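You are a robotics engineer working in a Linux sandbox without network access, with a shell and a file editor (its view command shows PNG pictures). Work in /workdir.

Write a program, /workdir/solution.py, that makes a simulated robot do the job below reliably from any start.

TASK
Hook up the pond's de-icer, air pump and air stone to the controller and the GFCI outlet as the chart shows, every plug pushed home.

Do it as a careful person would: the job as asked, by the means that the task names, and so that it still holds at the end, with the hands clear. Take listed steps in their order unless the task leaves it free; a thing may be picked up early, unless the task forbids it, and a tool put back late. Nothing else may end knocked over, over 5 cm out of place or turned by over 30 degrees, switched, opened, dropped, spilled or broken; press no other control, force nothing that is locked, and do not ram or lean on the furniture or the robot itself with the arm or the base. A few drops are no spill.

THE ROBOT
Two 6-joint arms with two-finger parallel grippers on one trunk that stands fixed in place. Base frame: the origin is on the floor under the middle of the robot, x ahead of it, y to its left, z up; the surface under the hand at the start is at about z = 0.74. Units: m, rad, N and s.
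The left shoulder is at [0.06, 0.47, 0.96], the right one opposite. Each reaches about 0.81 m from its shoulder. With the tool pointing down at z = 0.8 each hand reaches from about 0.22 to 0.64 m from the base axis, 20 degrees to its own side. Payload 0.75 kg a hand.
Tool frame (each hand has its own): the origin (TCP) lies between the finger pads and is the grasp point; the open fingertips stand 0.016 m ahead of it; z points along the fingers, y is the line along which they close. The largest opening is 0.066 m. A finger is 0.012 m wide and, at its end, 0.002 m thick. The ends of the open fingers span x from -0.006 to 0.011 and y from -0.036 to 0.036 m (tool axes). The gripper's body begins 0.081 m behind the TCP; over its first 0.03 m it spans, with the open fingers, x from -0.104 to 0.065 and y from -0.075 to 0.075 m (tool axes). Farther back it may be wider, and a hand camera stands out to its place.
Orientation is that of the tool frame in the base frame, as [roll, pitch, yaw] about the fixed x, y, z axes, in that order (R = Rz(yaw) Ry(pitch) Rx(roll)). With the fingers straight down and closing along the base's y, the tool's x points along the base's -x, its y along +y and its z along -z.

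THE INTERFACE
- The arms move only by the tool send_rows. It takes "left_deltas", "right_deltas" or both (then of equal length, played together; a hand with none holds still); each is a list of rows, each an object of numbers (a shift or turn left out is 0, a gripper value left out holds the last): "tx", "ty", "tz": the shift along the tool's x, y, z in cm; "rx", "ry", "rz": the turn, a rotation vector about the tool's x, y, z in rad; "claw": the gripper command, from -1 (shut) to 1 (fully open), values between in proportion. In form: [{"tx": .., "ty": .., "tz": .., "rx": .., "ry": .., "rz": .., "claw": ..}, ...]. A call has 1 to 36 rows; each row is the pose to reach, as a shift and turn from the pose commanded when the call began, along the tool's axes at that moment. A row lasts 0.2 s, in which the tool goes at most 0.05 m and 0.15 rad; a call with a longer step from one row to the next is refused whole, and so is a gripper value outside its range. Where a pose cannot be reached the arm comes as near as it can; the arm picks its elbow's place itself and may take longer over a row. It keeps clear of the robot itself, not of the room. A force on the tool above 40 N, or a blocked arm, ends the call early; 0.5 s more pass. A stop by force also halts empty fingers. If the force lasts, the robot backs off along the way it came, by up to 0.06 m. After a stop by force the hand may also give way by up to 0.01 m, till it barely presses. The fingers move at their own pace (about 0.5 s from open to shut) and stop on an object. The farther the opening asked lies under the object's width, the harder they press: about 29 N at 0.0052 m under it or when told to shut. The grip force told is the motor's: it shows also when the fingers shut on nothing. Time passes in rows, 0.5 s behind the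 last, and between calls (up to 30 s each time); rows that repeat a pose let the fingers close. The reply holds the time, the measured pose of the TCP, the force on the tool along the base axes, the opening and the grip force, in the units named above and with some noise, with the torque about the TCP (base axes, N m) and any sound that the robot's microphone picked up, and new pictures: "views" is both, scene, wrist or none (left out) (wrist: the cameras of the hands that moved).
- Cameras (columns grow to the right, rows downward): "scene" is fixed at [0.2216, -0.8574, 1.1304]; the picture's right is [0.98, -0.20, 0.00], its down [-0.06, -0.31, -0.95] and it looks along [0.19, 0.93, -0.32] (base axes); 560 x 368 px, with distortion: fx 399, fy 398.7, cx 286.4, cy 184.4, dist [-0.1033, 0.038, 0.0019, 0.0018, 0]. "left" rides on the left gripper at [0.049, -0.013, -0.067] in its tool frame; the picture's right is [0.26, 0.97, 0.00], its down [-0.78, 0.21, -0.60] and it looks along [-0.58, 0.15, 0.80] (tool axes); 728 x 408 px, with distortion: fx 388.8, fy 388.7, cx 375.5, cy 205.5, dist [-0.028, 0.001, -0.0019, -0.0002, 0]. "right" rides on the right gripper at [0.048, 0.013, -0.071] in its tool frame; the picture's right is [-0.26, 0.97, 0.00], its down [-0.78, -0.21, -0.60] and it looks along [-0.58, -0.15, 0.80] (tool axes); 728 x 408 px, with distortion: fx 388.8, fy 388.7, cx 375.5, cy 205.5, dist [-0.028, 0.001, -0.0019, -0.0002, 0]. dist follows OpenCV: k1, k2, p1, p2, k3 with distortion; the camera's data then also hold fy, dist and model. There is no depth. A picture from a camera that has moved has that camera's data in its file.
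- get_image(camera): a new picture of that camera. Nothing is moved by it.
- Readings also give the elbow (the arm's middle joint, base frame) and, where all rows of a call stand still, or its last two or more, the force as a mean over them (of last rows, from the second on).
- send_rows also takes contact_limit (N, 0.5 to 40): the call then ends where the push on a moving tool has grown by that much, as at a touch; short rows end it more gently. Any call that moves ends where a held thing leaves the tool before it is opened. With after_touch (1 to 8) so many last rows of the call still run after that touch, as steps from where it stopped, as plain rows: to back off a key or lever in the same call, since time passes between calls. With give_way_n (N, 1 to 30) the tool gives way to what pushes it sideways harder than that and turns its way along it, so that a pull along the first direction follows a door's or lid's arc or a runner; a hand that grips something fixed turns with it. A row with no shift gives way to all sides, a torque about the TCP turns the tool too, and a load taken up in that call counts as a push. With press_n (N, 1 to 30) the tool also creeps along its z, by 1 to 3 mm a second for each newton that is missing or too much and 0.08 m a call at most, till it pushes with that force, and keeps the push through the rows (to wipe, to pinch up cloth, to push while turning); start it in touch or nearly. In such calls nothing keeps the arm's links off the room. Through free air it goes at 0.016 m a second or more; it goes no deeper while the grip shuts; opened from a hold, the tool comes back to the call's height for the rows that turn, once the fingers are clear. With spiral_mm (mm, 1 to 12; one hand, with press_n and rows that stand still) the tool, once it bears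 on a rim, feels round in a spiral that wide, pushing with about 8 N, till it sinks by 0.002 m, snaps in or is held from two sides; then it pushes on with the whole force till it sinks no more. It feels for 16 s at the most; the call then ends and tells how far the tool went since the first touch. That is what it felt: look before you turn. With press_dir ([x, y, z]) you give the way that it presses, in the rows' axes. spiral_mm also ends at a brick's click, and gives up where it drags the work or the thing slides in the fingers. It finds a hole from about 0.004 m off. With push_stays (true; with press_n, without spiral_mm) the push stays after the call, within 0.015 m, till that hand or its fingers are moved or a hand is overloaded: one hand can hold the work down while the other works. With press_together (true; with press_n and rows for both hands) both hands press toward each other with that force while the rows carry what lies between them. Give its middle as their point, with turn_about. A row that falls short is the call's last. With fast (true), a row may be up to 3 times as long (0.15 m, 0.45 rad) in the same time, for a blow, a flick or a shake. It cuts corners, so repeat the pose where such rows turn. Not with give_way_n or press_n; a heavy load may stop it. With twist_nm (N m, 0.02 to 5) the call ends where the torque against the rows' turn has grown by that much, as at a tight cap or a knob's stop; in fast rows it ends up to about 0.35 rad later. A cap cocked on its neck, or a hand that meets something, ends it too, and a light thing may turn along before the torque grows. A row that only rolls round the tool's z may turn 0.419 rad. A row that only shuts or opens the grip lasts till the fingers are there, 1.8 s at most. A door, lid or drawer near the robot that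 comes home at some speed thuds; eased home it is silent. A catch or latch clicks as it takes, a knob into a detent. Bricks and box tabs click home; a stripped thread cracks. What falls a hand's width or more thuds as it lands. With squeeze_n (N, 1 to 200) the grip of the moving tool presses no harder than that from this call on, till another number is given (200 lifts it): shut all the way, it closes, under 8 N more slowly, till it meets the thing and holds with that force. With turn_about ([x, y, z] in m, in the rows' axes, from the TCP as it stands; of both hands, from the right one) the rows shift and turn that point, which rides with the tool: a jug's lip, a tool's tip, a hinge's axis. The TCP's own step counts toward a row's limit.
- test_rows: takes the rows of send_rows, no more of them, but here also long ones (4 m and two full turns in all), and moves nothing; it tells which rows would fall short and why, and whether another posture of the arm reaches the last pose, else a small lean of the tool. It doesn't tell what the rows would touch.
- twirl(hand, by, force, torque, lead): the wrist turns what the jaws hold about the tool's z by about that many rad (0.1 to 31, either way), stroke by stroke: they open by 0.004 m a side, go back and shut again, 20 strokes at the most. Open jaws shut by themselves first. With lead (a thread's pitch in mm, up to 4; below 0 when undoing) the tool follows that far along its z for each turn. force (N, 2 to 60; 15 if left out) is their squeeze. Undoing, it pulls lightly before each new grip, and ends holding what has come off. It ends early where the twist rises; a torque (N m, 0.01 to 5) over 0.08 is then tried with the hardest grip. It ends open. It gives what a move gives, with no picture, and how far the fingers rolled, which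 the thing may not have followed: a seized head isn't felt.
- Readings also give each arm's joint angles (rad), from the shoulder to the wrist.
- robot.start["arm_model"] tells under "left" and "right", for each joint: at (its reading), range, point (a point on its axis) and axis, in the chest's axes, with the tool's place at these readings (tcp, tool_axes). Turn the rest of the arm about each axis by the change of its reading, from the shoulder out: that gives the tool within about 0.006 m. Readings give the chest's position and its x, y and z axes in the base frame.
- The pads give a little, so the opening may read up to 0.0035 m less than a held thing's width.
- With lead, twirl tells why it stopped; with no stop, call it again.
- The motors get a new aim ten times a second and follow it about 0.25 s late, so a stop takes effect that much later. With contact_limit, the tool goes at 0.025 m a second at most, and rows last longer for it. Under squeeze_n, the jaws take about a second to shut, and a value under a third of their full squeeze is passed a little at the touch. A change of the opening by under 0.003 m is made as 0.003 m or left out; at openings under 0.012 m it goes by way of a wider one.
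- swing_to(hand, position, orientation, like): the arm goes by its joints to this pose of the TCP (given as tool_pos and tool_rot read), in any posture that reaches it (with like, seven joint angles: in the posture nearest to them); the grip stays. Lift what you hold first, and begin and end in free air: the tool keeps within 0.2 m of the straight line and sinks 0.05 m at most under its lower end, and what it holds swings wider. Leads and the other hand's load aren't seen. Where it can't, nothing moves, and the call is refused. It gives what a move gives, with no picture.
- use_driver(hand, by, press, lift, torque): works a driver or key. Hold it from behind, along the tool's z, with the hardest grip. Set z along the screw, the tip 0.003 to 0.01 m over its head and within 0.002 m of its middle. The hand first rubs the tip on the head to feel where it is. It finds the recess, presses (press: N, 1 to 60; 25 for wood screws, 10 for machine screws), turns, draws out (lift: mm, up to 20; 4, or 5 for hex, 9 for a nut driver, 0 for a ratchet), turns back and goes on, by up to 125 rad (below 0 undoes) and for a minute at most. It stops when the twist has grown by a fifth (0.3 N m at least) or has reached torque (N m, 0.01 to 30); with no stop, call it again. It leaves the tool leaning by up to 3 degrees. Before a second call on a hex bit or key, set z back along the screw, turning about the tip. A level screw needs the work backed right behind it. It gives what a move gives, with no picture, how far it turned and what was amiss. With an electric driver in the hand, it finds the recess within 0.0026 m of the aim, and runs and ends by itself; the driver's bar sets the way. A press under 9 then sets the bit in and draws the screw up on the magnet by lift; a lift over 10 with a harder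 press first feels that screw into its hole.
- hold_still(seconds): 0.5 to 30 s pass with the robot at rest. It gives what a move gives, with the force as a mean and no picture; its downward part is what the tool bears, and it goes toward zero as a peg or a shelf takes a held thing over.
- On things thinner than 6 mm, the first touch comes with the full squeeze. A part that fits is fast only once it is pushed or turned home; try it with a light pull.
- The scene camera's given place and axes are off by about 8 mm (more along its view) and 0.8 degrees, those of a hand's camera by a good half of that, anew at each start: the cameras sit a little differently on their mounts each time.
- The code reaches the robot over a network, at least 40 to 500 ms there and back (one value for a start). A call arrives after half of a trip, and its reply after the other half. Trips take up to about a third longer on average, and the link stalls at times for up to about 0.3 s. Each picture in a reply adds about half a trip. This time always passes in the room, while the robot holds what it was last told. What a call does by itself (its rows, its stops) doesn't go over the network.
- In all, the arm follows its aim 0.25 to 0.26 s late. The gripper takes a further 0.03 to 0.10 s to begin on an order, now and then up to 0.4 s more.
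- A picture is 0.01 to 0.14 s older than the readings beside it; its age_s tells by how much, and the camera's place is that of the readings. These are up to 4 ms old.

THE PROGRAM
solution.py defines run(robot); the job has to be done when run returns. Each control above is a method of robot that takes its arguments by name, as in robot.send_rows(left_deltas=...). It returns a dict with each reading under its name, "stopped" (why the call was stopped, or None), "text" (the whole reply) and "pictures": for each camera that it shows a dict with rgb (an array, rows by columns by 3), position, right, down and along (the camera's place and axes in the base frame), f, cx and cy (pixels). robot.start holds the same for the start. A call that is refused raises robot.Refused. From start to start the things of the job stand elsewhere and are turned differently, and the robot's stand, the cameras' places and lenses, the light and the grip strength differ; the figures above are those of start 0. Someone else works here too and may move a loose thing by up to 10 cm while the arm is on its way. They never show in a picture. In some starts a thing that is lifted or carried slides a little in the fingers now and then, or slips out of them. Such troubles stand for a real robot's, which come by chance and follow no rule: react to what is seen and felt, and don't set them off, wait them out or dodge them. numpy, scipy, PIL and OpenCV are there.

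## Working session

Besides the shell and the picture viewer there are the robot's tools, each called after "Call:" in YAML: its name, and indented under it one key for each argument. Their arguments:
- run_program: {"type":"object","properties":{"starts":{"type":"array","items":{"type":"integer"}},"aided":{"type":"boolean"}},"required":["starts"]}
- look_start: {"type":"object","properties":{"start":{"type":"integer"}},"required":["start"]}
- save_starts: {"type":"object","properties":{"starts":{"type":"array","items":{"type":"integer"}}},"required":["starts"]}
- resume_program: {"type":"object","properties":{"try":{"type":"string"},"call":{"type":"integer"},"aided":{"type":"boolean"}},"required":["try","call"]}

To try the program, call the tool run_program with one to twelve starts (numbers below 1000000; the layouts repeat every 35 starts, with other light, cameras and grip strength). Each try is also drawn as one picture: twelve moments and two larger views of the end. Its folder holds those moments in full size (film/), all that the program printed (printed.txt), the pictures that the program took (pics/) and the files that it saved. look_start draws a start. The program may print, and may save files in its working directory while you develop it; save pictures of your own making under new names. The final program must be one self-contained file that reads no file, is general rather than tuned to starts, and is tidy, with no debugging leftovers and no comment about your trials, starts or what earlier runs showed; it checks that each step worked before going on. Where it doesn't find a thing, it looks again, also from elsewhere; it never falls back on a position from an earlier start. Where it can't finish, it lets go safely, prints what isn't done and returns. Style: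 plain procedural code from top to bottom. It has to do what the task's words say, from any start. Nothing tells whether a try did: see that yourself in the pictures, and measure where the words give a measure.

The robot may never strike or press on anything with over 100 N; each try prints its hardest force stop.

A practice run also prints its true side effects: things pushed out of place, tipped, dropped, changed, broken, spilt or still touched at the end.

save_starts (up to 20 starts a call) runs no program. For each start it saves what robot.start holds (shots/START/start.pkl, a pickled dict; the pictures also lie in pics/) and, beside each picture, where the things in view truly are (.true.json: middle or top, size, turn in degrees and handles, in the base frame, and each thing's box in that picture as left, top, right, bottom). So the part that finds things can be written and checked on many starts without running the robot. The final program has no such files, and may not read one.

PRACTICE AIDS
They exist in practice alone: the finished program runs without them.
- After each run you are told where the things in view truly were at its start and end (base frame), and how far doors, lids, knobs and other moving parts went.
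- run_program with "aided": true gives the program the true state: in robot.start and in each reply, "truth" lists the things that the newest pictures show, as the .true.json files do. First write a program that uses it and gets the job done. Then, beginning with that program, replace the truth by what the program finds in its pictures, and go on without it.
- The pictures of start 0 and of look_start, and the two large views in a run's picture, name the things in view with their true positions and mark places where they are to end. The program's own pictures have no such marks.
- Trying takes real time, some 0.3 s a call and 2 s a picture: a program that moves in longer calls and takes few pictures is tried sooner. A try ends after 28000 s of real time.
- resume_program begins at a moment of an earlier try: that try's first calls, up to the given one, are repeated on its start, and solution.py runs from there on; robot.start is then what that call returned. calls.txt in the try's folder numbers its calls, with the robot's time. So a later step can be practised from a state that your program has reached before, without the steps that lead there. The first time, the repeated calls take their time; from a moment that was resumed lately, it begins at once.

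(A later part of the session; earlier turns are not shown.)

Call:
run_program:
  starts: [0,1,2,3,4,5,6,7,8,9,10,11]
  aided: true

```text
start 0: the program ran to its end; ended at 969 s after 645 calls; force stops 1, the hardest at 40 N; side effects: none; picture: runs/014_start0/film.png
truly, at the start (base frame, m): red lead middle [0.404, 0.309, 0.744]; red plug middle [0.418, 0.525, 0.749], turned 0.0 degrees; red plug middle [0.416, 0.093, 0.749], turned 180.0 degrees; black lead middle [0.466, 0.3, 0.744]; black plug middle [0.478, 0.487, 0.752], turned -3.0 degrees; black plug middle [0.461, 0.117, 0.749], turned 177.0 degrees; blue hose middle [0.263, -0.134, 0.743]; blue plug middle [0.234, 0.035, 0.747], turned 13.0 degrees; blue plug middle [0.314, -0.299, 0.747], turned -167.0 degrees; yellow lead middle [0.48, -0.218, 0.743]; yellow plug middle [0.475, -0.054, 0.746], turned 3.0 degrees; yellow plug middle [0.491, -0.383, 0.746], turned -177.0 degrees
truly, at the end (base frame, m): red lead middle [0.391, 0.23, 0.762]; red plug middle [0.491, 0.105, 0.778], turned -90.0 degrees; black lead middle [0.397, 0.129, 0.762]; black plug middle [0.495, 0.205, 0.778], turned -90.0 degrees; black plug middle [0.491, 0.05, 0.778], turned -90.0 degrees; blue hose middle [0.395, -0.206, 0.757]; blue plug middle [0.491, -0.15, 0.774], turned -90.0 degrees; blue plug middle [0.491, -0.265, 0.766], turned -90.0 degrees; yellow lead middle [0.401, -0.05, 0.762]; yellow plug middle [0.49, -0.005, 0.778], turned -89.0 degrees; yellow plug middle [0.49, -0.1, 0.774], turned -91.0 degrees

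start 1: the program ran to its end; ended at 787 s after 565 calls; force stops 1, the hardest at 50 N; side effects: none; picture: runs/014_start1/film.png
truly, at the start (base frame, m): red lead middle [0.368, 0.183, 0.745]; red plug middle [0.378, 0.402, 0.749], turned -6.0 degrees; red plug middle [0.33, -0.027, 0.749], turned 174.0 degrees; black lead middle [0.383, 0.248, 0.744]; black plug middle [0.444, 0.425, 0.752], turned -18.0 degrees; black plug middle [0.331, 0.072, 0.749], turned 162.0 degrees; blue hose middle [0.249, -0.124, 0.743]; blue plug middle [0.209, 0.043, 0.747], turned 17.0 degrees; blue plug middle [0.31, -0.284, 0.747], turned -163.0 degrees; yellow lead middle [0.448, -0.095, 0.743]; yellow plug middle [0.435, 0.069, 0.746], turned 5.0 degrees; yellow plug middle [0.466, -0.259, 0.746], turned -175.0 degrees
truly, at the end (base frame, m): red lead middle [0.391, 0.235, 0.77]; red plug middle [0.491, 0.355, 0.791], turned -90.0 degrees; red plug middle [0.491, 0.105, 0.778], turned -90.0 degrees; black lead middle [0.409, 0.138, 0.762]; black plug middle [0.495, 0.205, 0.778], turned -90.0 degrees; black plug middle [0.491, 0.049, 0.778], turned -88.0 degrees; blue hose middle [0.395, -0.207, 0.757]; blue plug middle [0.491, -0.15, 0.774], turned -90.0 degrees; blue plug middle [0.491, -0.265, 0.766], turned -90.0 degrees; yellow lead middle [0.4, -0.049, 0.761]; yellow plug middle [0.489, -0.005, 0.778], turned -90.0 degrees; yellow plug middle [0.489, -0.099, 0.774], turned -92.0 degrees

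start 2: the program ran to its end; ended at 710 s after 523 calls; force stops 0; side effects: none; picture: runs/014_start2/film.png
truly, at the start (base frame, m): red lead middle [0.386, 0.259, 0.744]; red plug middle [0.415, 0.473, 0.749], turned -5.0 degrees; red plug middle [0.381, 0.043, 0.749], turned 175.0 degrees; black lead middle [0.522, 0.344, 0.744]; black plug middle [0.534, 0.53, 0.752], turned -2.0 degrees; black plug middle [0.519, 0.16, 0.749], turned 178.0 degrees; blue hose middle [0.321, -0.086, 0.743]; blue plug middle [0.324, 0.086, 0.747], turned 3.0 degrees; blue plug middle [0.342, -0.256, 0.747], turned -177.0 degrees; yellow lead middle [0.515, -0.088, 0.743]; yellow plug middle [0.515, 0.077, 0.746], turned 1.0 degrees; yellow plug middle [0.522, -0.253, 0.746], turned -179.0 degrees
truly, at the end (base frame, m): red lead middle [0.44, 0.329, 0.762]; red plug middle [0.541, 0.455, 0.79], turned -90.0 degrees; red plug middle [0.541, 0.205, 0.777], turned -90.0 degrees; black lead middle [0.448, 0.228, 0.759]; black plug middle [0.545, 0.305, 0.778], turned -90.0 degrees; black plug middle [0.541, 0.15, 0.778], turned -90.0 degrees; blue hose middle [0.445, -0.106, 0.756]; blue plug middle [0.541, -0.05, 0.774], turned -90.0 degrees; blue plug middle [0.541, -0.165, 0.766], turned -90.0 degrees; yellow lead middle [0.451, 0.048, 0.763]; yellow plug middle [0.539, 0.095, 0.778], turned -90.0 degrees; yellow plug middle [0.539, -0.001, 0.774], turned -87.0 degrees

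start 3: the program ran to its end; ended at 835 s after 608 calls; force stops 1, the hardest at 46 N; side effects: none; picture: runs/014_start3/film.png
truly, at the start (base frame, m): red lead middle [0.291, 0.198, 0.744]; red plug middle [0.278, 0.414, 0.749], turned 7.0 degrees; red plug middle [0.328, -0.015, 0.749], turned -173.0 degrees; black lead middle [0.427, 0.326, 0.744]; black plug middle [0.43, 0.513, 0.752], turned 0.0 degrees; black plug middle [0.433, 0.142, 0.749], turned -180.0 degrees; blue hose middle [0.361, -0.093, 0.743]; blue plug middle [0.335, 0.077, 0.747], turned 13.0 degrees; blue plug middle [0.409, -0.258, 0.747], turned -168.0 degrees; yellow lead middle [0.435, -0.189, 0.743]; yellow plug middle [0.44, -0.024, 0.746], turned -1.0 degrees; yellow plug middle [0.436, -0.354, 0.746], turned 179.0 degrees; chart middle [0.726, -0.021, 0.873], turned -90.0 degrees
truly, at the end (base frame, m): red lead middle [0.39, 0.229, 0.762]; red plug middle [0.491, 0.355, 0.789], turned -90.0 degrees; red plug middle [0.491, 0.105, 0.778], turned -90.0 degrees; black lead middle [0.398, 0.128, 0.759]; black plug middle [0.495, 0.205, 0.778], turned -90.0 degrees; black plug middle [0.491, 0.05, 0.778], turned -90.0 degrees; blue hose middle [0.395, -0.208, 0.764]; blue plug middle [0.491, -0.265, 0.766], turned 90.0 degrees; blue plug middle [0.491, -0.15, 0.774], turned 90.0 degrees; yellow lead middle [0.401, -0.052, 0.759]; yellow plug middle [0.489, -0.005, 0.777], turned -91.0 degrees; yellow plug middle [0.49, -0.1, 0.774], turned -91.0 degrees

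start 4: the program ran to its end; ended at 767 s after 601 calls; force stops 1, the hardest at 40 N; side effects: none; picture: runs/014_start4/film.png
truly, at the start (base frame, m): red lead middle [0.296, 0.05, 0.744]; red plug middle [0.344, 0.261, 0.749], turned -9.0 degrees; red plug middle [0.274, -0.165, 0.749], turned 171.0 degrees; black lead middle [0.469, 0.23, 0.744]; black plug middle [0.522, 0.409, 0.752], turned -15.0 degrees; black plug middle [0.424, 0.052, 0.749], turned 165.0 degrees; blue hose middle [0.333, -0.201, 0.743]; blue plug middle [0.313, -0.03, 0.747], turned 10.0 degrees; blue plug middle [0.375, -0.367, 0.747], turned -170.0 degrees; yellow lead middle [0.439, -0.283, 0.743]; yellow plug middle [0.472, -0.122, 0.746], turned -11.0 degrees; yellow plug middle [0.412, -0.446, 0.746], turned 169.0 degrees
truly, at the end (base frame, m): red lead middle [0.39, 0.129, 0.764]; red plug middle [0.491, 0.255, 0.791], turned -88.0 degrees; red plug middle [0.491, 0.005, 0.778], turned -90.0 degrees; black lead middle [0.399, 0.033, 0.758]; black plug middle [0.494, 0.105, 0.778], turned -90.0 degrees; black plug middle [0.491, -0.051, 0.778], turned -89.0 degrees; blue hose middle [0.395, -0.306, 0.758]; blue plug middle [0.491, -0.25, 0.774], turned -90.0 degrees; blue plug middle [0.491, -0.365, 0.767], turned -90.0 degrees; yellow lead middle [0.4, -0.151, 0.761]; yellow plug middle [0.489, -0.105, 0.778], turned -90.0 degrees; yellow plug middle [0.489, -0.2, 0.774], turned -90.0 degrees

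start 5: the program ran to its end; ended at 769 s after 621 calls; force stops 1, the hardest at 40 N; side effects: none; picture: runs/014_start5/film.png
truly, at the start (base frame, m): red lead middle [0.338, 0.187, 0.744]; red plug middle [0.284, 0.396, 0.749], turned 18.0 degrees; red plug middle [0.415, -0.015, 0.749], turned -162.0 degrees; black lead middle [0.473, 0.29, 0.744]; black plug middle [0.527, 0.469, 0.752], turned -16.0 degrees; black plug middle [0.428, 0.112, 0.749], turned 164.0 degrees; blue hose middle [0.424, -0.331, 0.743]; blue plug middle [0.387, -0.163, 0.747], turned 16.0 degrees; blue plug middle [0.484, -0.492, 0.747], turned -164.0 degrees; yellow lead middle [0.467, -0.214, 0.743]; yellow plug middle [0.464, -0.05, 0.746], turned 2.0 degrees; yellow plug middle [0.476, -0.379, 0.746], turned -178.0 degrees
truly, at the end (base frame, m): red lead middle [0.389, 0.179, 0.766]; red plug middle [0.491, 0.305, 0.79], turned -89.0 degrees; red plug middle [0.491, 0.055, 0.778], turned -90.0 degrees; black lead middle [0.402, 0.073, 0.761]; black plug middle [0.495, 0.155, 0.778], turned -90.0 degrees; black plug middle [0.49, -0.001, 0.777], turned -88.0 degrees; blue hose middle [0.395, -0.255, 0.757]; blue plug middle [0.491, -0.315, 0.766], turned -91.0 degrees; yellow lead middle [0.401, -0.099, 0.76]; yellow plug middle [0.489, -0.055, 0.778], turned -91.0 degrees

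start 6: the program ran to its end; ended at 1082 s after 869 calls; force stops 1, the hardest at 56 N; side effects: none; picture: runs/014_start6/film.png
truly, at the start (base frame, m): red lead middle [0.423, 0.209, 0.744]; red plug middle [0.435, 0.424, 0.749], turned -3.0 degrees; red plug middle [0.436, -0.005, 0.749], turned 175.0 degrees; black lead middle [0.422, 0.177, 0.746]; black plug middle [0.485, 0.353, 0.752], turned -15.0 degrees; black plug middle [0.367, 0.001, 0.749], turned 164.0 degrees; blue hose middle [0.435, -0.307, 0.743]; blue plug middle [0.41, -0.137, 0.747], turned 12.0 degrees; blue plug middle [0.482, -0.472, 0.747], turned -168.0 degrees; yellow lead middle [0.483, -0.128, 0.743]; yellow plug middle [0.486, 0.036, 0.746], turned 0.0 degrees; yellow plug middle [0.484, -0.293, 0.746], turned 180.0 degrees
truly, at the end (base frame, m): red lead middle [0.463, 0.166, 0.77]; red plug middle [0.54, 0.304, 0.79], turned -87.0 degrees; red plug middle [0.54, 0.054, 0.777], turned -89.0 degrees; black lead middle [0.448, 0.078, 0.759]; black plug middle [0.544, 0.155, 0.778], turned -89.0 degrees; black plug middle [0.541, -0.001, 0.778], turned -89.0 degrees; blue hose middle [0.445, -0.257, 0.757]; blue plug middle [0.541, -0.2, 0.774], turned -90.0 degrees; blue plug middle [0.541, -0.315, 0.766], turned -90.0 degrees; yellow lead middle [0.451, -0.101, 0.761]; yellow plug middle [0.54, -0.055, 0.778], turned -90.0 degrees; yellow plug middle [0.54, -0.15, 0.774], turned -90.0 degrees

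start 7: the program ran to its end; ended at 892 s after 558 calls; force stops 0; side effects: none; picture: runs/014_start7/film.png
truly, at the start (base frame, m): red lead middle [0.393, 0.283, 0.744]; red plug middle [0.407, 0.499, 0.749], turned 0.0 degrees; red plug middle [0.404, 0.067, 0.749], turned 180.0 degrees; black lead middle [0.371, 0.223, 0.746]; black plug middle [0.425, 0.402, 0.752], turned -15.0 degrees; black plug middle [0.326, 0.044, 0.749], turned 165.0 degrees; blue hose middle [0.257, -0.167, 0.743]; blue plug middle [0.271, 0.005, 0.747], turned -1.0 degrees; blue plug middle [0.266, -0.338, 0.747], turned 179.0 degrees; yellow lead middle [0.442, -0.158, 0.743]; yellow plug middle [0.452, 0.007, 0.746], turned -2.0 degrees; yellow plug middle [0.439, -0.323, 0.746], turned 178.0 degrees
truly, at the end (base frame, m): red lead middle [0.411, 0.209, 0.77]; red plug middle [0.491, 0.354, 0.789], turned -88.0 degrees; red plug middle [0.491, 0.105, 0.778], turned -90.0 degrees; black lead middle [0.396, 0.129, 0.761]; black plug middle [0.495, 0.205, 0.778], turned -90.0 degrees; black plug middle [0.49, 0.05, 0.778], turned -91.0 degrees; blue hose middle [0.395, -0.206, 0.758]; blue plug middle [0.491, -0.15, 0.774], turned -90.0 degrees; blue plug middle [0.491, -0.265, 0.766], turned -90.0 degrees; yellow lead middle [0.401, -0.053, 0.759]; yellow plug middle [0.489, -0.006, 0.778], turned -88.0 degrees; yellow plug middle [0.489, -0.1, 0.774], turned -89.0 degrees

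start 8: the program ran to its end; ended at 1441 s after 978 calls; force stops 0; side effects: none; picture: runs/014_start8/film.png
truly, at the start (base frame, m): red lead middle [0.307, 0.161, 0.746]; red plug middle [0.374, 0.367, 0.749], turned -16.0 degrees; red plug middle [0.253, -0.048, 0.749], turned 164.0 degrees; black lead middle [0.444, 0.314, 0.744]; black plug middle [0.473, 0.499, 0.752], turned -8.0 degrees; black plug middle [0.424, 0.131, 0.749], turned 172.0 degrees; blue hose middle [0.322, -0.1, 0.743]; blue plug middle [0.275, 0.066, 0.747], turned 20.0 degrees; blue plug middle [0.39, -0.257, 0.747], turned -160.0 degrees; yellow lead middle [0.441, -0.207, 0.743]; yellow plug middle [0.461, -0.043, 0.746], turned -6.0 degrees; yellow plug middle [0.428, -0.371, 0.746], turned 174.0 degrees; chart middle [0.73, 0.006, 0.873], turned -78.0 degrees
truly, at the end (base frame, m): red lead middle [0.4, 0.242, 0.77]; red plug middle [0.491, 0.105, 0.778], turned -91.0 degrees; red plug middle [0.491, 0.355, 0.791], turned -91.0 degrees; black lead middle [0.398, 0.125, 0.759]; black plug middle [0.495, 0.205, 0.778], turned -90.0 degrees; black plug middle [0.491, 0.05, 0.778], turned -90.0 degrees; blue hose middle [0.394, -0.21, 0.765]; blue plug middle [0.491, -0.15, 0.774], turned -90.0 degrees; blue plug middle [0.491, -0.265, 0.766], turned -90.0 degrees; yellow lead middle [0.401, -0.053, 0.758]; yellow plug middle [0.489, -0.005, 0.778], turned -90.0 degrees; yellow plug middle [0.489, -0.1, 0.773], turned -89.0 degrees

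start 9: the program ran to its end; ended at 854 s after 657 calls; force stops 0; side effects: none; picture: runs/014_start9/film.png
truly, at the start (base frame, m): red lead middle [0.329, 0.154, 0.746]; red plug middle [0.364, 0.368, 0.749], turned -8.0 degrees; red plug middle [0.303, -0.06, 0.749], turned 172.0 degrees; black lead middle [0.435, 0.268, 0.744]; black plug middle [0.429, 0.455, 0.752], turned 3.0 degrees; black plug middle [0.449, 0.085, 0.749], turned -177.0 degrees; blue hose middle [0.433, -0.199, 0.743]; blue plug middle [0.395, -0.031, 0.747], turned 17.0 degrees; blue plug middle [0.493, -0.36, 0.747], turned -163.0 degrees; yellow lead middle [0.362, -0.136, 0.743]; yellow plug middle [0.309, 0.02, 0.746], turned 20.0 degrees; yellow plug middle [0.421, -0.29, 0.746], turned -160.0 degrees; chart middle [0.758, 0.018, 0.873], turned -89.0 degrees
truly, at the end (base frame, m): red lead middle [0.39, 0.233, 0.765]; red plug middle [0.49, 0.355, 0.79], turned -90.0 degrees; red plug middle [0.491, 0.105, 0.778], turned -90.0 degrees; black lead middle [0.397, 0.127, 0.761]; black plug middle [0.495, 0.205, 0.778], turned -90.0 degrees; black plug middle [0.491, 0.05, 0.778], turned -91.0 degrees; blue hose middle [0.397, -0.205, 0.763]; blue plug middle [0.491, -0.15, 0.774], turned -90.0 degrees; blue plug middle [0.491, -0.265, 0.765], turned -90.0 degrees; yellow lead middle [0.401, -0.053, 0.76]; yellow plug middle [0.49, -0.005, 0.778], turned -90.0 degrees; yellow plug middle [0.49, -0.1, 0.774], turned -91.0 degrees

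start 10: the program ran to its end; ended at 678 s after 522 calls; force stops 0; side effects: none; picture: runs/014_start10/film.png
truly, at the start (base frame, m): red lead middle [0.275, 0.3, 0.744]; red plug middle [0.255, 0.516, 0.749], turned 9.0 degrees; red plug middle [0.32, 0.089, 0.749], turned -171.0 degrees; black lead middle [0.458, 0.399, 0.744]; black plug middle [0.484, 0.585, 0.752], turned -7.0 degrees; black plug middle [0.441, 0.216, 0.749], turned 173.0 degrees; blue hose middle [0.37, -0.108, 0.743]; blue plug middle [0.393, 0.062, 0.747], turned -4.0 degrees; blue plug middle [0.371, -0.28, 0.747], turned 176.0 degrees; yellow lead middle [0.425, -0.025, 0.743]; yellow plug middle [0.43, 0.139, 0.746], turned -1.0 degrees; yellow plug middle [0.425, -0.19, 0.746], turned 179.0 degrees
truly, at the end (base frame, m): red lead middle [0.39, 0.33, 0.763]; red plug middle [0.49, 0.455, 0.79], turned -91.0 degrees; red plug middle [0.491, 0.205, 0.778], turned -90.0 degrees; black lead middle [0.398, 0.229, 0.759]; black plug middle [0.495, 0.305, 0.778], turned -90.0 degrees; black plug middle [0.491, 0.15, 0.778], turned -90.0 degrees; blue hose middle [0.396, -0.104, 0.757]; blue plug middle [0.491, -0.05, 0.774], turned -90.0 degrees; blue plug middle [0.491, -0.165, 0.766], turned -89.0 degrees; yellow lead middle [0.419, 0.011, 0.77]; yellow plug middle [0.49, 0.095, 0.778], turned -89.0 degrees; yellow plug middle [0.489, -0.001, 0.774], turned -87.0 degrees

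start 11: the program ran to its end; ended at 808 s after 681 calls; force stops 7, the hardest at 51 N; side effects: none; picture: runs/014_start11/film.png
truly, at the start (base frame, m): red lead middle [0.295, 0.212, 0.744]; red plug middle [0.253, 0.424, 0.749], turned 15.0 degrees; red plug middle [0.362, 0.006, 0.749], turned -165.0 degrees; black lead middle [0.47, 0.296, 0.744]; black plug middle [0.475, 0.483, 0.752], turned 0.0 degrees; black plug middle [0.474, 0.112, 0.749], turned 180.0 degrees; blue hose middle [0.282, -0.067, 0.743]; blue plug middle [0.267, 0.104, 0.747], turned 9.0 degrees; blue plug middle [0.321, -0.234, 0.747], turned -171.0 degrees; yellow lead middle [0.428, -0.142, 0.743]; yellow plug middle [0.435, 0.023, 0.746], turned -1.0 degrees; yellow plug middle [0.428, -0.307, 0.746], turned 179.0 degrees; chart middle [0.726, 0.073, 0.873], turned -80.0 degrees
truly, at the end (base frame, m): red lead middle [0.399, 0.293, 0.767]; red plug middle [0.491, 0.155, 0.778], turned -90.0 degrees; red plug middle [0.49, 0.405, 0.79], turned -90.0 degrees; black lead middle [0.397, 0.178, 0.76]; black plug middle [0.495, 0.255, 0.778], turned -90.0 degrees; black plug middle [0.491, 0.1, 0.778], turned -90.0 degrees; blue hose middle [0.395, -0.156, 0.757]; blue plug middle [0.491, -0.1, 0.774], turned -90.0 degrees; blue plug middle [0.491, -0.215, 0.767], turned -91.0 degrees; yellow lead middle [0.415, 0.037, 0.779]; yellow plug middle [0.488, 0.045, 0.778], turned -90.0 degrees; yellow plug middle [0.489, -0.05, 0.774], turned -91.0 degrees
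```

```bash
cd /workdir; cp -r dev tmp/dev_v3; for s in 0 1 2 3 4 5 6 7 8 9 10 11; do echo "--- $s $(cat runs/014_start$s/printed.txt | head -3)"; grep -E '!!|FAILED|DRAG|NOT|SPY|rest |cpu|Trace' runs/014_start$s/notes.txt | cut -c1-220; done
```

```text
--- 0 
 276    !! {'stopped': 'stopped in row 5 (left hand): the arm was blocked; the commanded pose is now the measured one'}
 277    !! {'stopped': 'stopped in row 11 (left hand): the arm was blocked; the commanded pose is now the measured one'}
 278    !! {'stopped': 'stopped in row 10 (left hand): the force on the tool passed its limit at 40 N (the readings are from after the stop); the commanded pose is now the measured one'}
 279    !! {'stopped': 'stopped in row 10 (left hand): the arm was blocked; the commanded pose is now the measured one'}
 645 cpu 31
--- 1 
 368    !! {'stopped': 'stopped in row 1 (left hand): the force on the tool passed its limit at 50 N (the readings are from after the stop); the commanded pose is now the measured one'}
 370   NOT picked
 565 cpu 32
--- 2 
 523 cpu 32
--- 3 
 113    !! {'stopped': 'stopped in row 1 (right hand): the force on the tool passed its limit at 46 N (the readings are from after the stop); the commanded pose is now the measured one'}
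 118   NOT picked
 608 cpu 34
--- 4 
 126   rest 7.7 left tilt15 lean10  c0.9 [325.6  71.6 750.8] h41 p0.0
 203    !! {'stopped': 'stopped in row 1 (right hand): the force on the tool passed its limit at 40 N (the readings are from after the stop); the commanded pose is now the measured one'}
 214    !! {'stopped': 'stopped in row 5 (right hand): the arm was blocked; the commanded pose is now the measured one'}
 215    !! {'stopped': 'stopped in row 10 (right hand): the arm was blocked; the commanded pose is now the measured one'}
 216    !! {'stopped': 'stopped in row 10 (right hand): the arm was blocked; the commanded pose is now the measured one'}
 477    !! {'stopped': 'stopped in row 6 (left hand): the arm was blocked; the commanded pose is now the measured one'}
 478    !! {'stopped': 'stopped in row 10 (left hand): the arm was blocked; the commanded pose is now the measured one'}
 479    !! {'stopped': 'stopped in row 10 (left hand): the arm was blocked; the commanded pose is now the measured one'}
 480    !! {'stopped': 'stopped in row 10 (left hand): the arm was blocked; the commanded pose is now the measured one'}
 481    !! {'stopped': 'stopped in row 10 (left hand): the arm was blocked; the commanded pose is now the measured one'}
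 505    !! {'stopped': 'stopped in row 6 (left hand): the arm was blocked; the commanded pose is now the measured one'}
 506    !! {'stopped': 'stopped in row 11 (left hand): the arm was blocked; the commanded pose is now the measured one'}
 507    !! {'stopped': 'stopped in row 10 (left hand): the arm was blocked; the commanded pose is now the measured one'}
 508    !! {'stopped': 'stopped in row 11 (left hand): the arm was blocked; the commanded pose is now the measured one'}
 601 cpu 33
--- 5 
 291   NOT picked
 352    !! {'stopped': 'stopped in row 5 (left hand): the arm was blocked; the commanded pose is now the measured one'}
 354    !! {'stopped': 'stopped in row 5 (left hand): the arm was blocked; the commanded pose is now the measured one'}
 355    !! {'stopped': 'stopped in row 10 (left hand): the arm was blocked; the commanded pose is now the measured one'}
 356    !! {'stopped': 'stopped in row 10 (left hand): the arm was blocked; the commanded pose is now the measured one'}
 382    !! {'stopped': 'stopped in row 5 (left hand): the arm was blocked; the commanded pose is now the measured one'}
 383    !! {'stopped': 'stopped in row 10 (left hand): the arm was blocked; the commanded pose is now the measured one'}
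 384    !! {'stopped': 'stopped in row 10 (left hand): the arm was blocked; the commanded pose is now the measured one'}
 404    !! {'stopped': 'stopped in row 1 (left hand): the force on the tool passed its limit at 40 N (the readings are from after the stop); the commanded pose is now the measured one'}
 406   NOT picked
 621 cpu 30
--- 6 
 227    !! {'stopped': 'stopped in row 6 (left hand): the arm was blocked; the commanded pose is now the measured one'}
 228    !! {'stopped': 'stopped in row 11 (left hand): the arm was blocked; the commanded pose is now the measured one'}
 229    !! {'stopped': 'stopped in row 10 (left hand): the arm was blocked; the commanded pose is now the measured one'}
 457   rest 8.4 left   c0.0 [379.5   1.7 747.6] h0 p0.0
 505   rest 8.4 left   c0.0 [379.5   1.7 747.6] h0 p0.0
 537   rest 8.4 left   c0.0 [379.5   1.7 747.6] h0 p0.0
 696   DRAG None {'red': 773, 'yellow': 686, 'blue': 597, 'black': 740} ('left', array([421.5, 210.9, 755.6]), array([-100.,  -80.,    0.]))
 710    !! {'stopped': 'stopped in row 18 (left hand): the arm was blocked; the commanded pose is now the measured one'}
 714    !! {'stopped': 'stopped in row 2 (left hand): the force on the tool passed its limit at 56 N (the readings are from after the stop); the commanded pose is now the measured one'}
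 869 cpu 49
--- 7 
 103    !! {'stopped': 'stopped in row 6 (left hand): the arm was blocked; the commanded pose is now the measured one'}
 104    !! {'stopped': 'stopped in row 10 (left hand): the arm was blocked; the commanded pose is now the measured one'}
 105    !! {'stopped': 'stopped in row 11 (left hand): the arm was blocked; the commanded pose is now the measured one'}
 212    !! {'stopped': 'stopped in row 5 (left hand): the arm was blocked; the commanded pose is now the measured one'}
 213    !! {'stopped': 'stopped in row 10 (left hand): the arm was blocked; the commanded pose is now the measured one'}
 214    !! {'stopped': 'stopped in row 10 (left hand): the arm was blocked; the commanded pose is now the measured one'}
 558 cpu 38
--- 8 
 478   rest 4.7 right tilt20 lean0  c0.0 [281.9 103.7 751.9] h40 p0.0
 498    !! {'right hand out of reach, approached as far as the arm can': "row 1 (row 1: the arm would meet the robot's body; short by 0.004 m and 0.0 rad)"}
 500    !! {'right hand out of reach, approached as far as the arm can': "row 3 (row 3: the arm would meet the robot's body; short by 0.018 m and 0.0 rad)"}
 579    !! {'stopped': 'stopped in row 5 (left hand): the arm was blocked; the commanded pose is now the measured one'}
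 580    !! {'stopped': 'stopped in row 10 (left hand): the arm was blocked; the commanded pose is now the measured one'}
 646   DRAG None {'red': 516, 'yellow': 678, 'blue': 664, 'black': 430} ('right', array([218.2,  33.4, 760.2]), array([ 80., -40.,   0.]))
 701   DRAG None {'red': 540, 'yellow': 679, 'blue': 664, 'black': 435} ('right', array([228.5, -19.6, 759.4]), array([80., 40.,  0.]))
 755   DRAG None {'red': 580, 'yellow': 683, 'blue': 665, 'black': 431} ('right', array([227.6, -20.2, 759.4]), array([80., 40.,  0.]))
 809   DRAG None {'red': 565, 'yellow': 675, 'blue': 667, 'black': 451} ('right', array([228.9, -17.5, 759.4]), array([80., 40.,  0.]))
 863   DRAG None {'red': 584, 'yellow': 684, 'blue': 674, 'black': 453} ('right', array([225.7, -11.1, 759.4]), array([80., 60.,  0.]))
 978 cpu 54
--- 9 
  94   rest 5.1 left   c0.0 [371.3 112.  751. ] h0 p0.0
 389   NOT picked
 657 cpu 35
--- 10 
 336    !! {'stopped': 'stopped in row 6 (right hand): the arm was blocked; the commanded pose is now the measured one'}
 337    !! {'stopped': 'stopped in row 11 (right hand): the arm was blocked; the commanded pose is now the measured one'}
 522 cpu 28
--- 11 
 419    !! {'stopped': 'stopped in row 1 (right hand): the force on the tool passed its limit at 40 N (the readings are from after the stop); the commanded pose is now the measured one'}
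 566    !! {'stopped': 'stopped in row 8 (left hand): the force on the tool passed its limit at 51 N (the readings are from after the stop); the commanded pose is now the measured one'}
 568    !! {'stopped': 'stopped in row 5 (left hand): the force on the tool passed its limit at 47 N (the readings are from after the stop); the commanded pose is now the measured one'}
 569    !! {'stopped': 'stopped in row 9 (left hand): the force on the tool passed its limit at 48 N (the readings are from after the stop); the commanded pose is now the measured one'}
 570    !! {'stopped': 'stopped in row 4 (left hand): the force on the tool passed its limit at 45 N (the readings are from after the stop); the commanded pose is now the measured one'}
 571   rest 1.8 left   c0.0 [379.7 401.3 749.1] h39 p0.0
 572    !! {'stopped': 'stopped in row 6 (left hand): the force on the tool passed its limit at 47 N (the readings are from after the stop); the commanded pose is now the measured one'}
 573    !! {'stopped': 'stopped in row 6 (left hand): the force on the tool passed its limit at 42 N (the readings are from after the stop); the commanded pose is now the measured one'}
 681 cpu 37
```

```bash
cd /workdir; cat runs/014_start11/notes.txt | cut -c1-230
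```

```text
  44 cal [501.1  94.9 740.1] h-1 p0.0 [23, 16] [(array([ 1.7,  0.1,  0. , -2.7, -0.7,  2.2]), array([ 45.4, -12.7, -70.9])), (array([-0.4, -0.1,  0.1, -0.3,  2.6,  0.3]), array([ 45.1,  13.7, -64.4]))]
  44   loose HEATER [254.  423.6 748.1] h103 p-0.3
  44   loose POWER [469.1 109.  749.1] h-90 p0.0
  44   loose GFCI [476.1 473.4 752.1] h89 p-0.0
  44   loose PUMP [429.1  18.6 746.2] h88 p0.0
  44   loose 12 V [ 419.6 -311.4  746.2] h-92 p-0.0
  44   loose AIR [262.6 101.7 748.2] h98 p-0.1
  44   loose stone [ 313.2 -236.6  747.6] h-81 p-0.1
  44 == POWER t=54.0
  46   sees left ['0.96 [469.5 109.3 749.2] h-91 p-0.0', '0.96 [469.5 109.3 749.2] h-91 p-0.0']
  46   direct 10.8 left tilt15 lean20  c5.9
  48   hover 1.00 [470.  108.  748.6] h-91 p-0.4 moved [ 0.5 -1.3 -0.4]
  56   creep (-15.1,-1.0,-0.2) (-10.4,-0.0,0.1) (-4.9,0.4,0.4) (-1.4,-0.2,-0.1) (-0.2,1.8,1.2) (-0.1,2.0,1.3)
  57   grip 0.0211
  59   in hand [ 4.1 -0.1 10.2] tilt17.9 yaw0.6 0.98(-2.0,0.0,2.3) 1.00(-1.0,-2.0,-0.0) share0.76
  61   in hand [ 3.9 -0.1 10.4] tilt17.2 yaw0.2 1.00(0.0,0.0,-2.3) 1.00(1.0,-3.0,-6.8) share0.93
  61   aim [-0.   0.1]
  71   creep (-5.9,-0.8,-0.4) (-4.2,-0.1,-0.7) (-1.7,-1.1,0.2) (-0.2,-0.6,-0.3) (0.2,-0.9,-0.4) (0.2,-0.9,-0.4)
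  74   drive 2:-11.7 4:-11.6 6:-11.5 end (-11.5,-0.9,0.1) F (-9.4,1.9,3.9) 
  77   in hand [ 3.9 -0.1 10.7] tilt16.7 yaw0.5 1.00(-1.0,0.0,-2.3) 1.00(2.0,-4.0,-3.4) share0.96
  77   aim [-0.5 -0.2]
  87   creep (-5.9,-0.5,-0.3) (-4.0,-0.6,-0.5) (-2.0,0.1,0.5) (-0.9,-0.8,0.2) (-0.2,-0.5,-0.8) (0.1,-0.5,-0.8)
  90   drive 2:-11.8 4:-11.4 6:-11.2 end (-11.2,-0.0,0.1) F (-7.8,0.3,4.3) 
  93   in hand [ 3.9 -0.1 11. ] tilt16.5 yaw0.6 1.00(-1.0,0.0,-2.3) 1.00(1.0,-2.0,-6.8) share0.99
  93   aim [-0.3 -0.2]
 103   creep (-6.4,-0.8,-1.0) (-4.3,-0.8,0.1) (-2.1,0.6,0.2) (-0.2,-0.3,-0.6) (0.2,-0.6,-1.4) (0.2,-0.7,-1.4)
 106   drive 2:-11.4 4:-11.4 6:-11.2 end (-11.2,-0.3,-0.2) F (-8.2,0.4,3.9) 
 109   in hand [ 3.9 -0.  11.2] tilt16.7 yaw0.6 1.00(-1.0,0.0,-2.3) 1.00(2.0,-4.0,-6.8) share1.00
 109   aim [-0.1 -0.1]
 119   creep (-6.8,0.6,-0.9) (-4.4,-0.4,-1.0) (-1.1,-0.9,0.5) (0.3,-0.2,0.7) (0.5,-0.4,0.7) (0.6,-0.5,0.6)
 122   drive 2:-11.4 4:-11.3 6:-11.2 end (-11.2,-0.4,-1.1) F (-11.3,2.5,4.4) 
 125   in hand [ 3.9 -0.  11. ] tilt15.5 yaw0.8 1.00(-1.0,0.0,-2.3) 1.00(-0.0,-1.0,-6.8) share1.00
 125   aim [-0.2 -0.2]
 135   creep (-6.4,-0.2,-1.4) (-3.5,-0.5,0.0) (-1.7,-0.2,-0.3) (0.1,-0.6,0.5) (0.3,-0.7,-0.5) (0.7,-1.1,-0.5)
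 140   drive 2:-10.9 4:-9.9 4:-9.2 6:-6.8 6:-6.5 end (-6.5,0.2,-0.1) F (-11.8,4.9,0.7) 
 145   drive 8:-6.4 10:-6.0 12:-5.0 12:-5.0 14:-4.7 end (-4.7,-0.1,-0.0) F (-18.7,4.2,1.1) 
 151   gap POWER 4.7 1.00(-3.0,0.0,0.0) share0.98
 157   creep (-16.5,2.7,-7.3) (-10.1,1.5,-3.0) (-5.0,-0.4,0.8) (-2.1,-0.6,0.6) (0.2,-0.2,0.5)
 158   grip 0.0066
 162   drive 8:-5.6 10:-5.6 12:-5.5 14:-1.7 end (-1.7,-0.6,0.3) F (-15.4,2.6,1.3) SNAP
 166 == GFCI t=194.0
 169   sees left ['0.91 [412.  372.2 751.9] h64 p0.0', '0.91 [412.  372.2 751.9] h64 p0.0']
 169   direct 2.6 left tilt20 lean0  c0.0
 171   hover 0.99 [411.2 372.1 751.2] h65 p-0.1 moved [-0.8 -0.1 -0.9]
 180   creep (-9.8,-1.1,0.0) (-5.1,-0.3,0.4) (-1.0,0.5,0.6) (1.3,1.1,-0.1) (1.5,0.9,-0.1) (1.5,0.7,-0.1)
 181   grip 0.0242
 183   in hand [1.1 0.  6.3] tilt20.7 yaw0.3 0.89(-1.0,0.0,-2.3) 0.96(1.0,-3.0,-13.7) share0.99
 185   in hand [1.  0.  6.3] tilt23.1 yaw0.8 0.79(2.0,0.0,0.0) 0.93(2.0,-4.0,-10.3) share0.95
 185   aim [-0.2 -0.5]
 197   creep (-2.0,-0.6,-0.9) (0.6,0.5,-0.2) (1.4,-0.1,-0.6) (2.3,-0.5,-1.2) (4.2,-0.3,-1.7) (4.3,-0.3,-1.8)
 201   drive 2:-15.4 4:-15.0 6:-13.9 6:-13.7 end (-13.7,-0.0,-0.8) F (-7.3,1.1,-3.0) 
 210   drive 8:-11.6 8:-9.9 8:-8.6 8:-6.9 8:-6.7 10:-6.3 12:-5.9 14:-4.8 14:-4.7 end (-4.7,-0.0,0.0) F (-19.1,3.5,-2.3) 
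 215   gap GFCI 4.5 0.92(-3.0,0.0,-3.4) share0.93
 221   creep (-17.8,1.5,-5.4) (-8.5,-0.3,-0.7) (-5.9,1.4,-0.4) (-1.6,-0.9,0.7) (0.1,-0.3,0.2)
 222   grip 0.0066
 228   drive 8:-5.9 10:-5.9 12:-5.4 14:-4.8 16:-2.3 16:-0.5 end (-0.5,-0.2,0.2) F (-22.9,3.4,1.0) SNAP
 232 == PUMP t=266.5
 235   sees left ['1.00 [429.6  19.3 746.7] h88 p0.0', '1.00 [429.6  19.3 746.7] h88 p0.0']
 235   direct 6.9 right tilt25 lean-5  c0.3
 238   hover 1.00 [429.6  20.4 745.7] h88 p-0.1 moved [ 0.1  1.1 -0.8]
 247   creep (-9.7,0.1,-1.3) (-5.3,-0.1,-0.0) (-0.3,-0.9,0.9) (0.7,-0.2,1.1) (1.4,-1.5,1.8) (1.6,-1.9,2.2)
 248   grip 0.0117
 250   in hand [ 4.5 -0.  12.1] tilt25.0 yaw0.1 0.95(0.0,0.0,0.0) 0.97(1.0,-1.0,-3.4) share0.87
 252   in hand [ 4.5 -0.1 12.2] tilt24.9 yaw0.4 1.00(-1.0,0.0,-2.3) 1.00(-1.0,-0.0,-6.8) share0.88
 252   aim [-0.2 -0.2]
 262   creep (-5.8,0.2,-0.3) (-3.8,0.1,-0.4) (-2.1,1.0,0.8) (-0.3,0.3,0.3) (0.2,0.3,-0.6) (0.8,0.3,-0.3)
 265   drive 2:-8.5 4:-7.9 6:-7.1 end (-7.1,0.2,0.4) F (-5.8,0.7,-0.5) 
 269   drive 8:-6.2 10:-5.4 12:-5.1 14:-4.1 end (-4.1,-0.2,0.5) F (-19.0,-7.0,2.5) 
 276   gap PUMP 3.8 1.00(-7.0,0.0,-3.4) share0.79
 282   creep (-15.4,3.7,-8.6) (-8.2,0.1,-0.7) (-5.1,-0.8,-0.2) (-3.7,0.4,0.1) (-0.3,-0.7,-0.5)
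 283   grip 0.007
 292   drive 8:-5.5 10:-5.5 12:-5.4 14:-5.1 16:-4.8 18:-4.2 20:-4.3 22:-2.6 22:-1.4 end (-1.4,-2.1,0.7) F (-22.5,5.4,1.5) SNAP
 296 == 12 V t=349.3
 300   sees right ['1.00 [ 368.9 -207.4  746.6] h-82 p-0.0', '1.00 [ 368.9 -207.4  746.6] h-82 p-0.0']
 300   direct 4.2 right tilt20 lean0  c0.0
 302   hover 1.00 [ 369.5 -208.4  745.9] h-82 p-0.1 moved [ 0.6 -1.  -0.7]
 310   creep (-14.6,-0.7,0.6) (-13.8,1.8,0.5) (-10.2,1.4,-0.0) (-4.7,0.6,-0.1) (0.9,0.8,-0.1) (1.0,1.0,-0.1)
 311   grip 0.0117
 313   in hand [ 1.  -0.1 12.3] tilt20.0 yaw-0.3 0.91(-1.0,0.0,-2.3) 0.96(-0.0,-2.0,3.4) share0.80
 315   in hand [ 1.2  0.  12.2] tilt19.6 yaw-0.1 0.94(-2.0,0.0,0.0) 0.98(3.0,-2.0,-0.0) share0.87
 315   aim [-0.4 -0.1]
 325   creep (-6.4,0.3,-0.3) (-4.8,-0.2,-0.0) (-1.7,0.3,-0.7) (0.0,0.4,-0.6) (-0.0,0.7,-0.3) (0.9,0.9,-0.3)
 329   drive 2:-8.5 4:-8.0 6:-6.7 6:-6.1 end (-6.1,0.3,0.2) F (-10.7,-7.1,0.8) 
 334   drive 8:-5.7 10:-4.5 10:-4.3 12:-3.7 14:-0.3 end (-0.3,-0.2,0.3) F (-12.8,0.0,-1.9) SNAP
 338 == AIR t=399.5
 342   sees left ['1.00 [262.9 101.5 748. ] h98 p-0.1', '1.00 [262.9 101.5 748. ] h98 p-0.1']
 342   direct 3.7 right tilt20 lean0  c0.0
 345   hover 1.00 [262.4  99.7 746.9] h99 p-0.5 moved [-0.5 -1.8 -0.6]
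 354   creep (-10.0,0.8,-0.8) (-4.4,-0.1,-0.2) (-1.0,-0.5,0.2) (1.5,-0.3,-0.2) (1.7,-0.6,0.1) (1.9,-1.3,1.0)
 355   grip 0.0137
 357   in hand [ 2.2  0.  10.6] tilt20.3 yaw-0.4 0.91(-1.0,0.0,2.3) 0.93(2.0,-1.0,3.4) share0.80
 360   in hand [ 2.4  0.1 10.5] tilt19.1 yaw0.2 0.92(2.0,0.0,-2.3) 0.93(2.0,-1.0,-6.8) share0.71
 360   aim [-0.1 -0.1]
 371   creep (-4.4,0.7,0.2) (-1.9,-0.3,0.1) (-0.9,-0.9,-1.1) (1.2,0.4,-0.3) (2.3,0.5,-0.2) (2.9,0.5,-0.6)
 374   drive 2:-9.8 4:-9.6 6:-8.7 end (-8.7,0.3,0.5) F (-11.8,-5.5,1.4) 
 379   drive 8:-6.8 8:-6.1 10:-5.9 12:-5.1 14:-4.7 end (-4.7,-0.2,0.6) F (-17.6,-3.0,1.7) 
 385   gap AIR 4.8 1.00(-3.0,0.0,-3.4) share1.00
 391   creep (-16.2,-4.0,-8.7) (-8.2,-0.1,-0.7) (-6.2,-1.2,-0.5) (-1.8,0.5,-1.0) (-0.8,-0.3,-0.7)
 392   grip 0.0066
 400   drive 8:-6.7 10:-6.5 12:-6.5 14:-6.3 16:-6.2 18:-6.0 20:-2.8 20:-1.5 end (-1.5,-1.5,0.2) F (-27.1,-6.4,1.6) SNAP
 404 == stone t=477.5
 407   sees right ['1.00 [ 294.2 -299.1  747.3] h-93 p-0.0', '1.00 [ 294.2 -299.1  747.3] h-93 p-0.0']
 407   direct 2.5 right tilt20 lean0  c0.0
 409   hover 1.00 [ 294.1 -299.1  747.6] h-94 p-0.2 moved [-0.1  0.   0. ]
 418   creep (-12.2,0.5,-1.4) (-5.1,0.7,0.8) (-1.9,0.4,-0.2) (1.1,-0.2,0.3) (1.9,-0.3,0.2) (2.0,-0.1,0.2)
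 419    !! {'stopped': 'stopped in row 1 (right hand): the force on the tool passed its limit at 40 N (the readings are from after the stop); the commanded pose is now the measured one'}
 419   grip 0.0137
 421   in hand [ 1.5  0.  11. ] tilt19.8 yaw-0.1 0.93(-1.0,0.0,0.0) 0.93(-1.0,-0.0,-10.3) share0.67
 423   in hand [ 1.4 -0.  11.1] tilt19.8 yaw-0.5 0.91(0.0,0.0,2.3) 0.93(-0.0,1.0,-3.4) share0.68
 423   aim [-0.3  0.6]
 434   creep (-4.3,0.4,-0.2) (-1.9,-0.4,-0.8) (0.8,0.6,-0.6) (2.3,0.5,-0.6) (2.7,0.4,-0.5) (2.7,0.1,-0.7)
 438   drive 2:-9.8 4:-8.8 4:-8.5 6:-8.1 end (-8.1,0.0,-0.1) F (-11.4,-3.3,1.1) 
 443   drive 8:-6.5 8:-5.7 10:-5.2 12:-4.9 14:-4.5 end (-4.5,-0.2,0.3) F (-17.6,-2.2,0.4) 
 451   gap stone 4.1 1.00(-5.0,0.0,0.0) share0.96
 457   creep (-17.2,-4.2,-5.2) (-8.7,0.4,-1.5) (-4.6,0.6,-1.0) (-2.3,-0.2,-0.5) (-0.6,1.0,-0.6)
 458   grip 0.007
 467   drive 8:-5.8 10:-5.7 12:-5.5 14:-5.1 16:-4.9 18:-4.0 20:-2.6 20:-2.4 22:-1.0 end (-1.0,-0.6,0.9) F (-24.0,-2.4,0.6) SNAP
 471 == HEATER t=555.2
 475   sees left ['1.00 [254.3 422.2 748.8] h104 p0.0', '1.00 [254.3 422.2 748.8] h104 p0.0']
 475   direct 3.4 left tilt20 lean5  c0.1
 477   hover 1.00 [254.  422.  747.7] h104 p-0.1 moved [-0.3 -0.1 -1.4]
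 485   creep (-15.4,-0.5,0.2) (-10.2,-0.0,0.6) (-4.7,-0.0,-0.0) (-1.0,-0.4,0.3) (0.4,-0.2,0.1) (0.7,-0.6,0.1)
 486   grip 0.0168
 488   in hand [ 1.3  0.1 10.6] tilt19.9 yaw-0.2 0.89(0.0,0.0,-2.3) 0.91(-0.0,-1.0,3.4) share0.72
 491   in hand [ 1.2  0.1 10.8] tilt19.2 yaw0.2 0.92(0.0,0.0,2.3) 0.93(-1.0,1.0,10.3) share0.74
 491   aim [-0.3 -0.2]
 503   creep (-1.7,-0.5,-0.5) (0.2,0.8,0.4) (2.2,-0.1,-0.1) (3.0,0.2,-0.2) (3.3,0.2,-0.3) (4.2,-0.2,-0.3)
 507   drive 2:-6.8 4:-5.7 4:-5.5 6:-4.9 end (-4.9,-0.2,0.1) F (-13.9,5.1,1.8) 
 511   drive 8:-4.8 10:-4.4 12:-3.6 14:-3.3 end (-3.3,-0.4,-0.1) F (-21.5,7.0,1.8) 
 517   gap HEATER 2.7 1.00(-1.0,0.0,-3.4) share0.84
 523   creep (-15.0,4.2,-2.9) (-8.5,0.9,-1.3) (-7.0,-0.1,-0.8) (-1.3,-0.6,1.0) (0.6,-1.1,0.4)
 524   grip 0.007
 535   drive 8:-5.1 10:-5.0 12:-4.9 14:-4.9 16:-4.8 18:-4.8 20:-4.7 22:-4.6 24:-4.5 26:-4.4 28:-0.4 end (-0.4,-0.5,-0.0) F (-27.5,1.6,1.7) SNAP
 539 == de-icer t=635.8
 542   sees left []
 544   sees left []
 546   sees left []
 548   sees left []
 550   sees left ['0.55 [354.8  -5.1 748.9] h-46 p-0.1']
 552   sees left ['0.87 [354.7  -4.8 749.3] h-45 p-0.1']
 552   direct 1.1 left tilt20 lean0  c0.0
 554   hover 0.86 [355.6  -6.  749.1] h-45 p0.0 moved [ 0.9 -1.1  0. ]
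 562   creep (-15.5,-0.2,-0.4) (-10.1,-0.8,0.2) (-6.0,-0.6,0.5) (-1.7,-0.8,0.9) (-0.1,-0.8,1.6) (0.3,-1.0,2.1)
 563   grip 0.0168
 565   in hand [-9.6 -0.1 14.5] tilt8.2 yaw-2.8 0.48(2.0,0.0,-2.3) 0.91(14.0,1.0,-3.4) share0.51
 566    !! {'stopped': 'stopped in row 8 (left hand): the force on the tool passed its limit at 51 N (the readings are from after the stop); the commanded pose is now the measured one'}
 567   in hand [-9.5 -0.3  9.2] tilt-18.6 yaw-2.2 0.81(2.0,0.0,-2.3) 0.96(-0.0,6.0,-10.3) share0.54
 567   aim [0. 0.]
 568    !! {'stopped': 'stopped in row 5 (left hand): the force on the tool passed its limit at 47 N (the readings are from after the stop); the commanded pose is now the measured one'}
 568   creep (-88.4,-328.6,65.9)
 569    !! {'stopped': 'stopped in row 9 (left hand): the force on the tool passed its limit at 48 N (the readings are from after the stop); the commanded pose is now the measured one'}
 570    !! {'stopped': 'stopped in row 4 (left hand): the force on the tool passed its limit at 45 N (the readings are from after the stop); the commanded pose is now the measured one'}
 571   in hand [-8.9 -0.2  7.7] tilt-22.2 yaw-0.5 0.94(1.0,0.0,2.3) 0.98(1.0,-0.0,13.7) share0.61
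 571   rest 1.8 left   c0.0 [379.7 401.3 749.1] h39 p0.0
 572    !! {'stopped': 'stopped in row 6 (left hand): the force on the tool passed its limit at 47 N (the readings are from after the stop); the commanded pose is now the measured one'}
 573    !! {'stopped': 'stopped in row 6 (left hand): the force on the tool passed its limit at 42 N (the readings are from after the stop); the commanded pose is now the measured one'}
 573   creep (-74.7,-238.2,-176.6)
 575   put down
 579   sees left []
 581   sees left []
 583   sees left []
 585   sees left []
 587   sees left []
 589   sees left []
 591   sees left []
 593   sees left ['0.75 [339.5 -61.7 748.7] h-66 p-0.1', '0.75 [339.5 -61.7 748.7] h-66 p-0.1']
 596   sees right ['1.00 [339.3 -63.4 748.4] h-65 p-0.0', '1.00 [339.3 -63.4 748.4] h-65 p-0.0']
 596   direct 1.1 left tilt20 lean0  c0.0
 599   hover 1.00 [339.5 -63.3 749. ] h-65 p-0.1 moved [ 0.3  0.1 -0.1]
 608   creep (-8.8,0.0,-1.4) (-4.4,0.3,0.1) (-1.6,0.2,0.9) (1.1,0.3,-0.1) (1.6,0.2,1.4) (1.7,0.3,1.8)
 609   grip 0.0168
 611   in hand [ 3.8 -0.   8.8] tilt19.9 yaw-0.3 0.91(-1.0,0.0,-2.3) 0.91(-0.0,-1.0,-6.8) share0.66
 613   in hand [3.9 0.1 8.6] tilt19.7 yaw-0.3 0.98(0.0,0.0,-2.3) 0.99(-2.0,1.0,-0.0) share0.72
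 613   aim [ 0.  -0.6]
 626   creep (-0.2,0.4,-0.0) (1.9,-0.2,0.3) (3.3,0.0,-0.1) (4.4,0.0,-0.3) (5.3,0.0,-0.6) (6.8,-0.3,-0.6)
 629   drive 2:-4.9 4:-4.3 6:-3.8 end (-3.8,-0.4,0.2) F (-11.5,1.1,3.3) 
 633   drive 8:-3.3 10:-3.0 12:-2.6 14:-2.3 end (-2.3,-0.2,0.1) F (-20.5,0.5,-0.1) 
 639   gap de-icer 2.7 1.00(-1.0,0.0,-3.4) share1.00
 645   creep (-17.3,-0.8,-4.1) (-8.7,-0.9,-1.0) (-5.8,-0.7,-0.6) (-1.8,0.1,-0.5) (-0.3,0.3,0.4)
 646   grip 0.0066
 651   drive 8:-4.4 10:-4.1 12:-4.0 14:-3.5 16:-1.1 end (-1.1,-0.1,0.3) F (-20.2,0.5,-0.2) SNAP
 657   gap de-icer -0.9 1.00(1.0,0.0,-3.4) share0.90
 660   gap GFCI -0.7 0.92(2.0,0.0,0.0) share0.97
 663   gap HEATER -1.0 1.00(-1.0,0.0,-3.4) share0.72
 666   gap POWER 0.5 1.00(-0.0,0.0,-3.4) share0.87
 669   gap PUMP 0.3 1.00(2.0,0.0,0.0) share0.64
 673   gap 12 V -0.0 1.00(-3.0,0.0,-3.4) share0.78
 676   gap AIR 0.3 1.00(-1.0,0.0,-3.4) share0.80
 679   gap stone -0.7 1.00(-1.0,0.0,0.0) share0.71
 681 cpu 37
```

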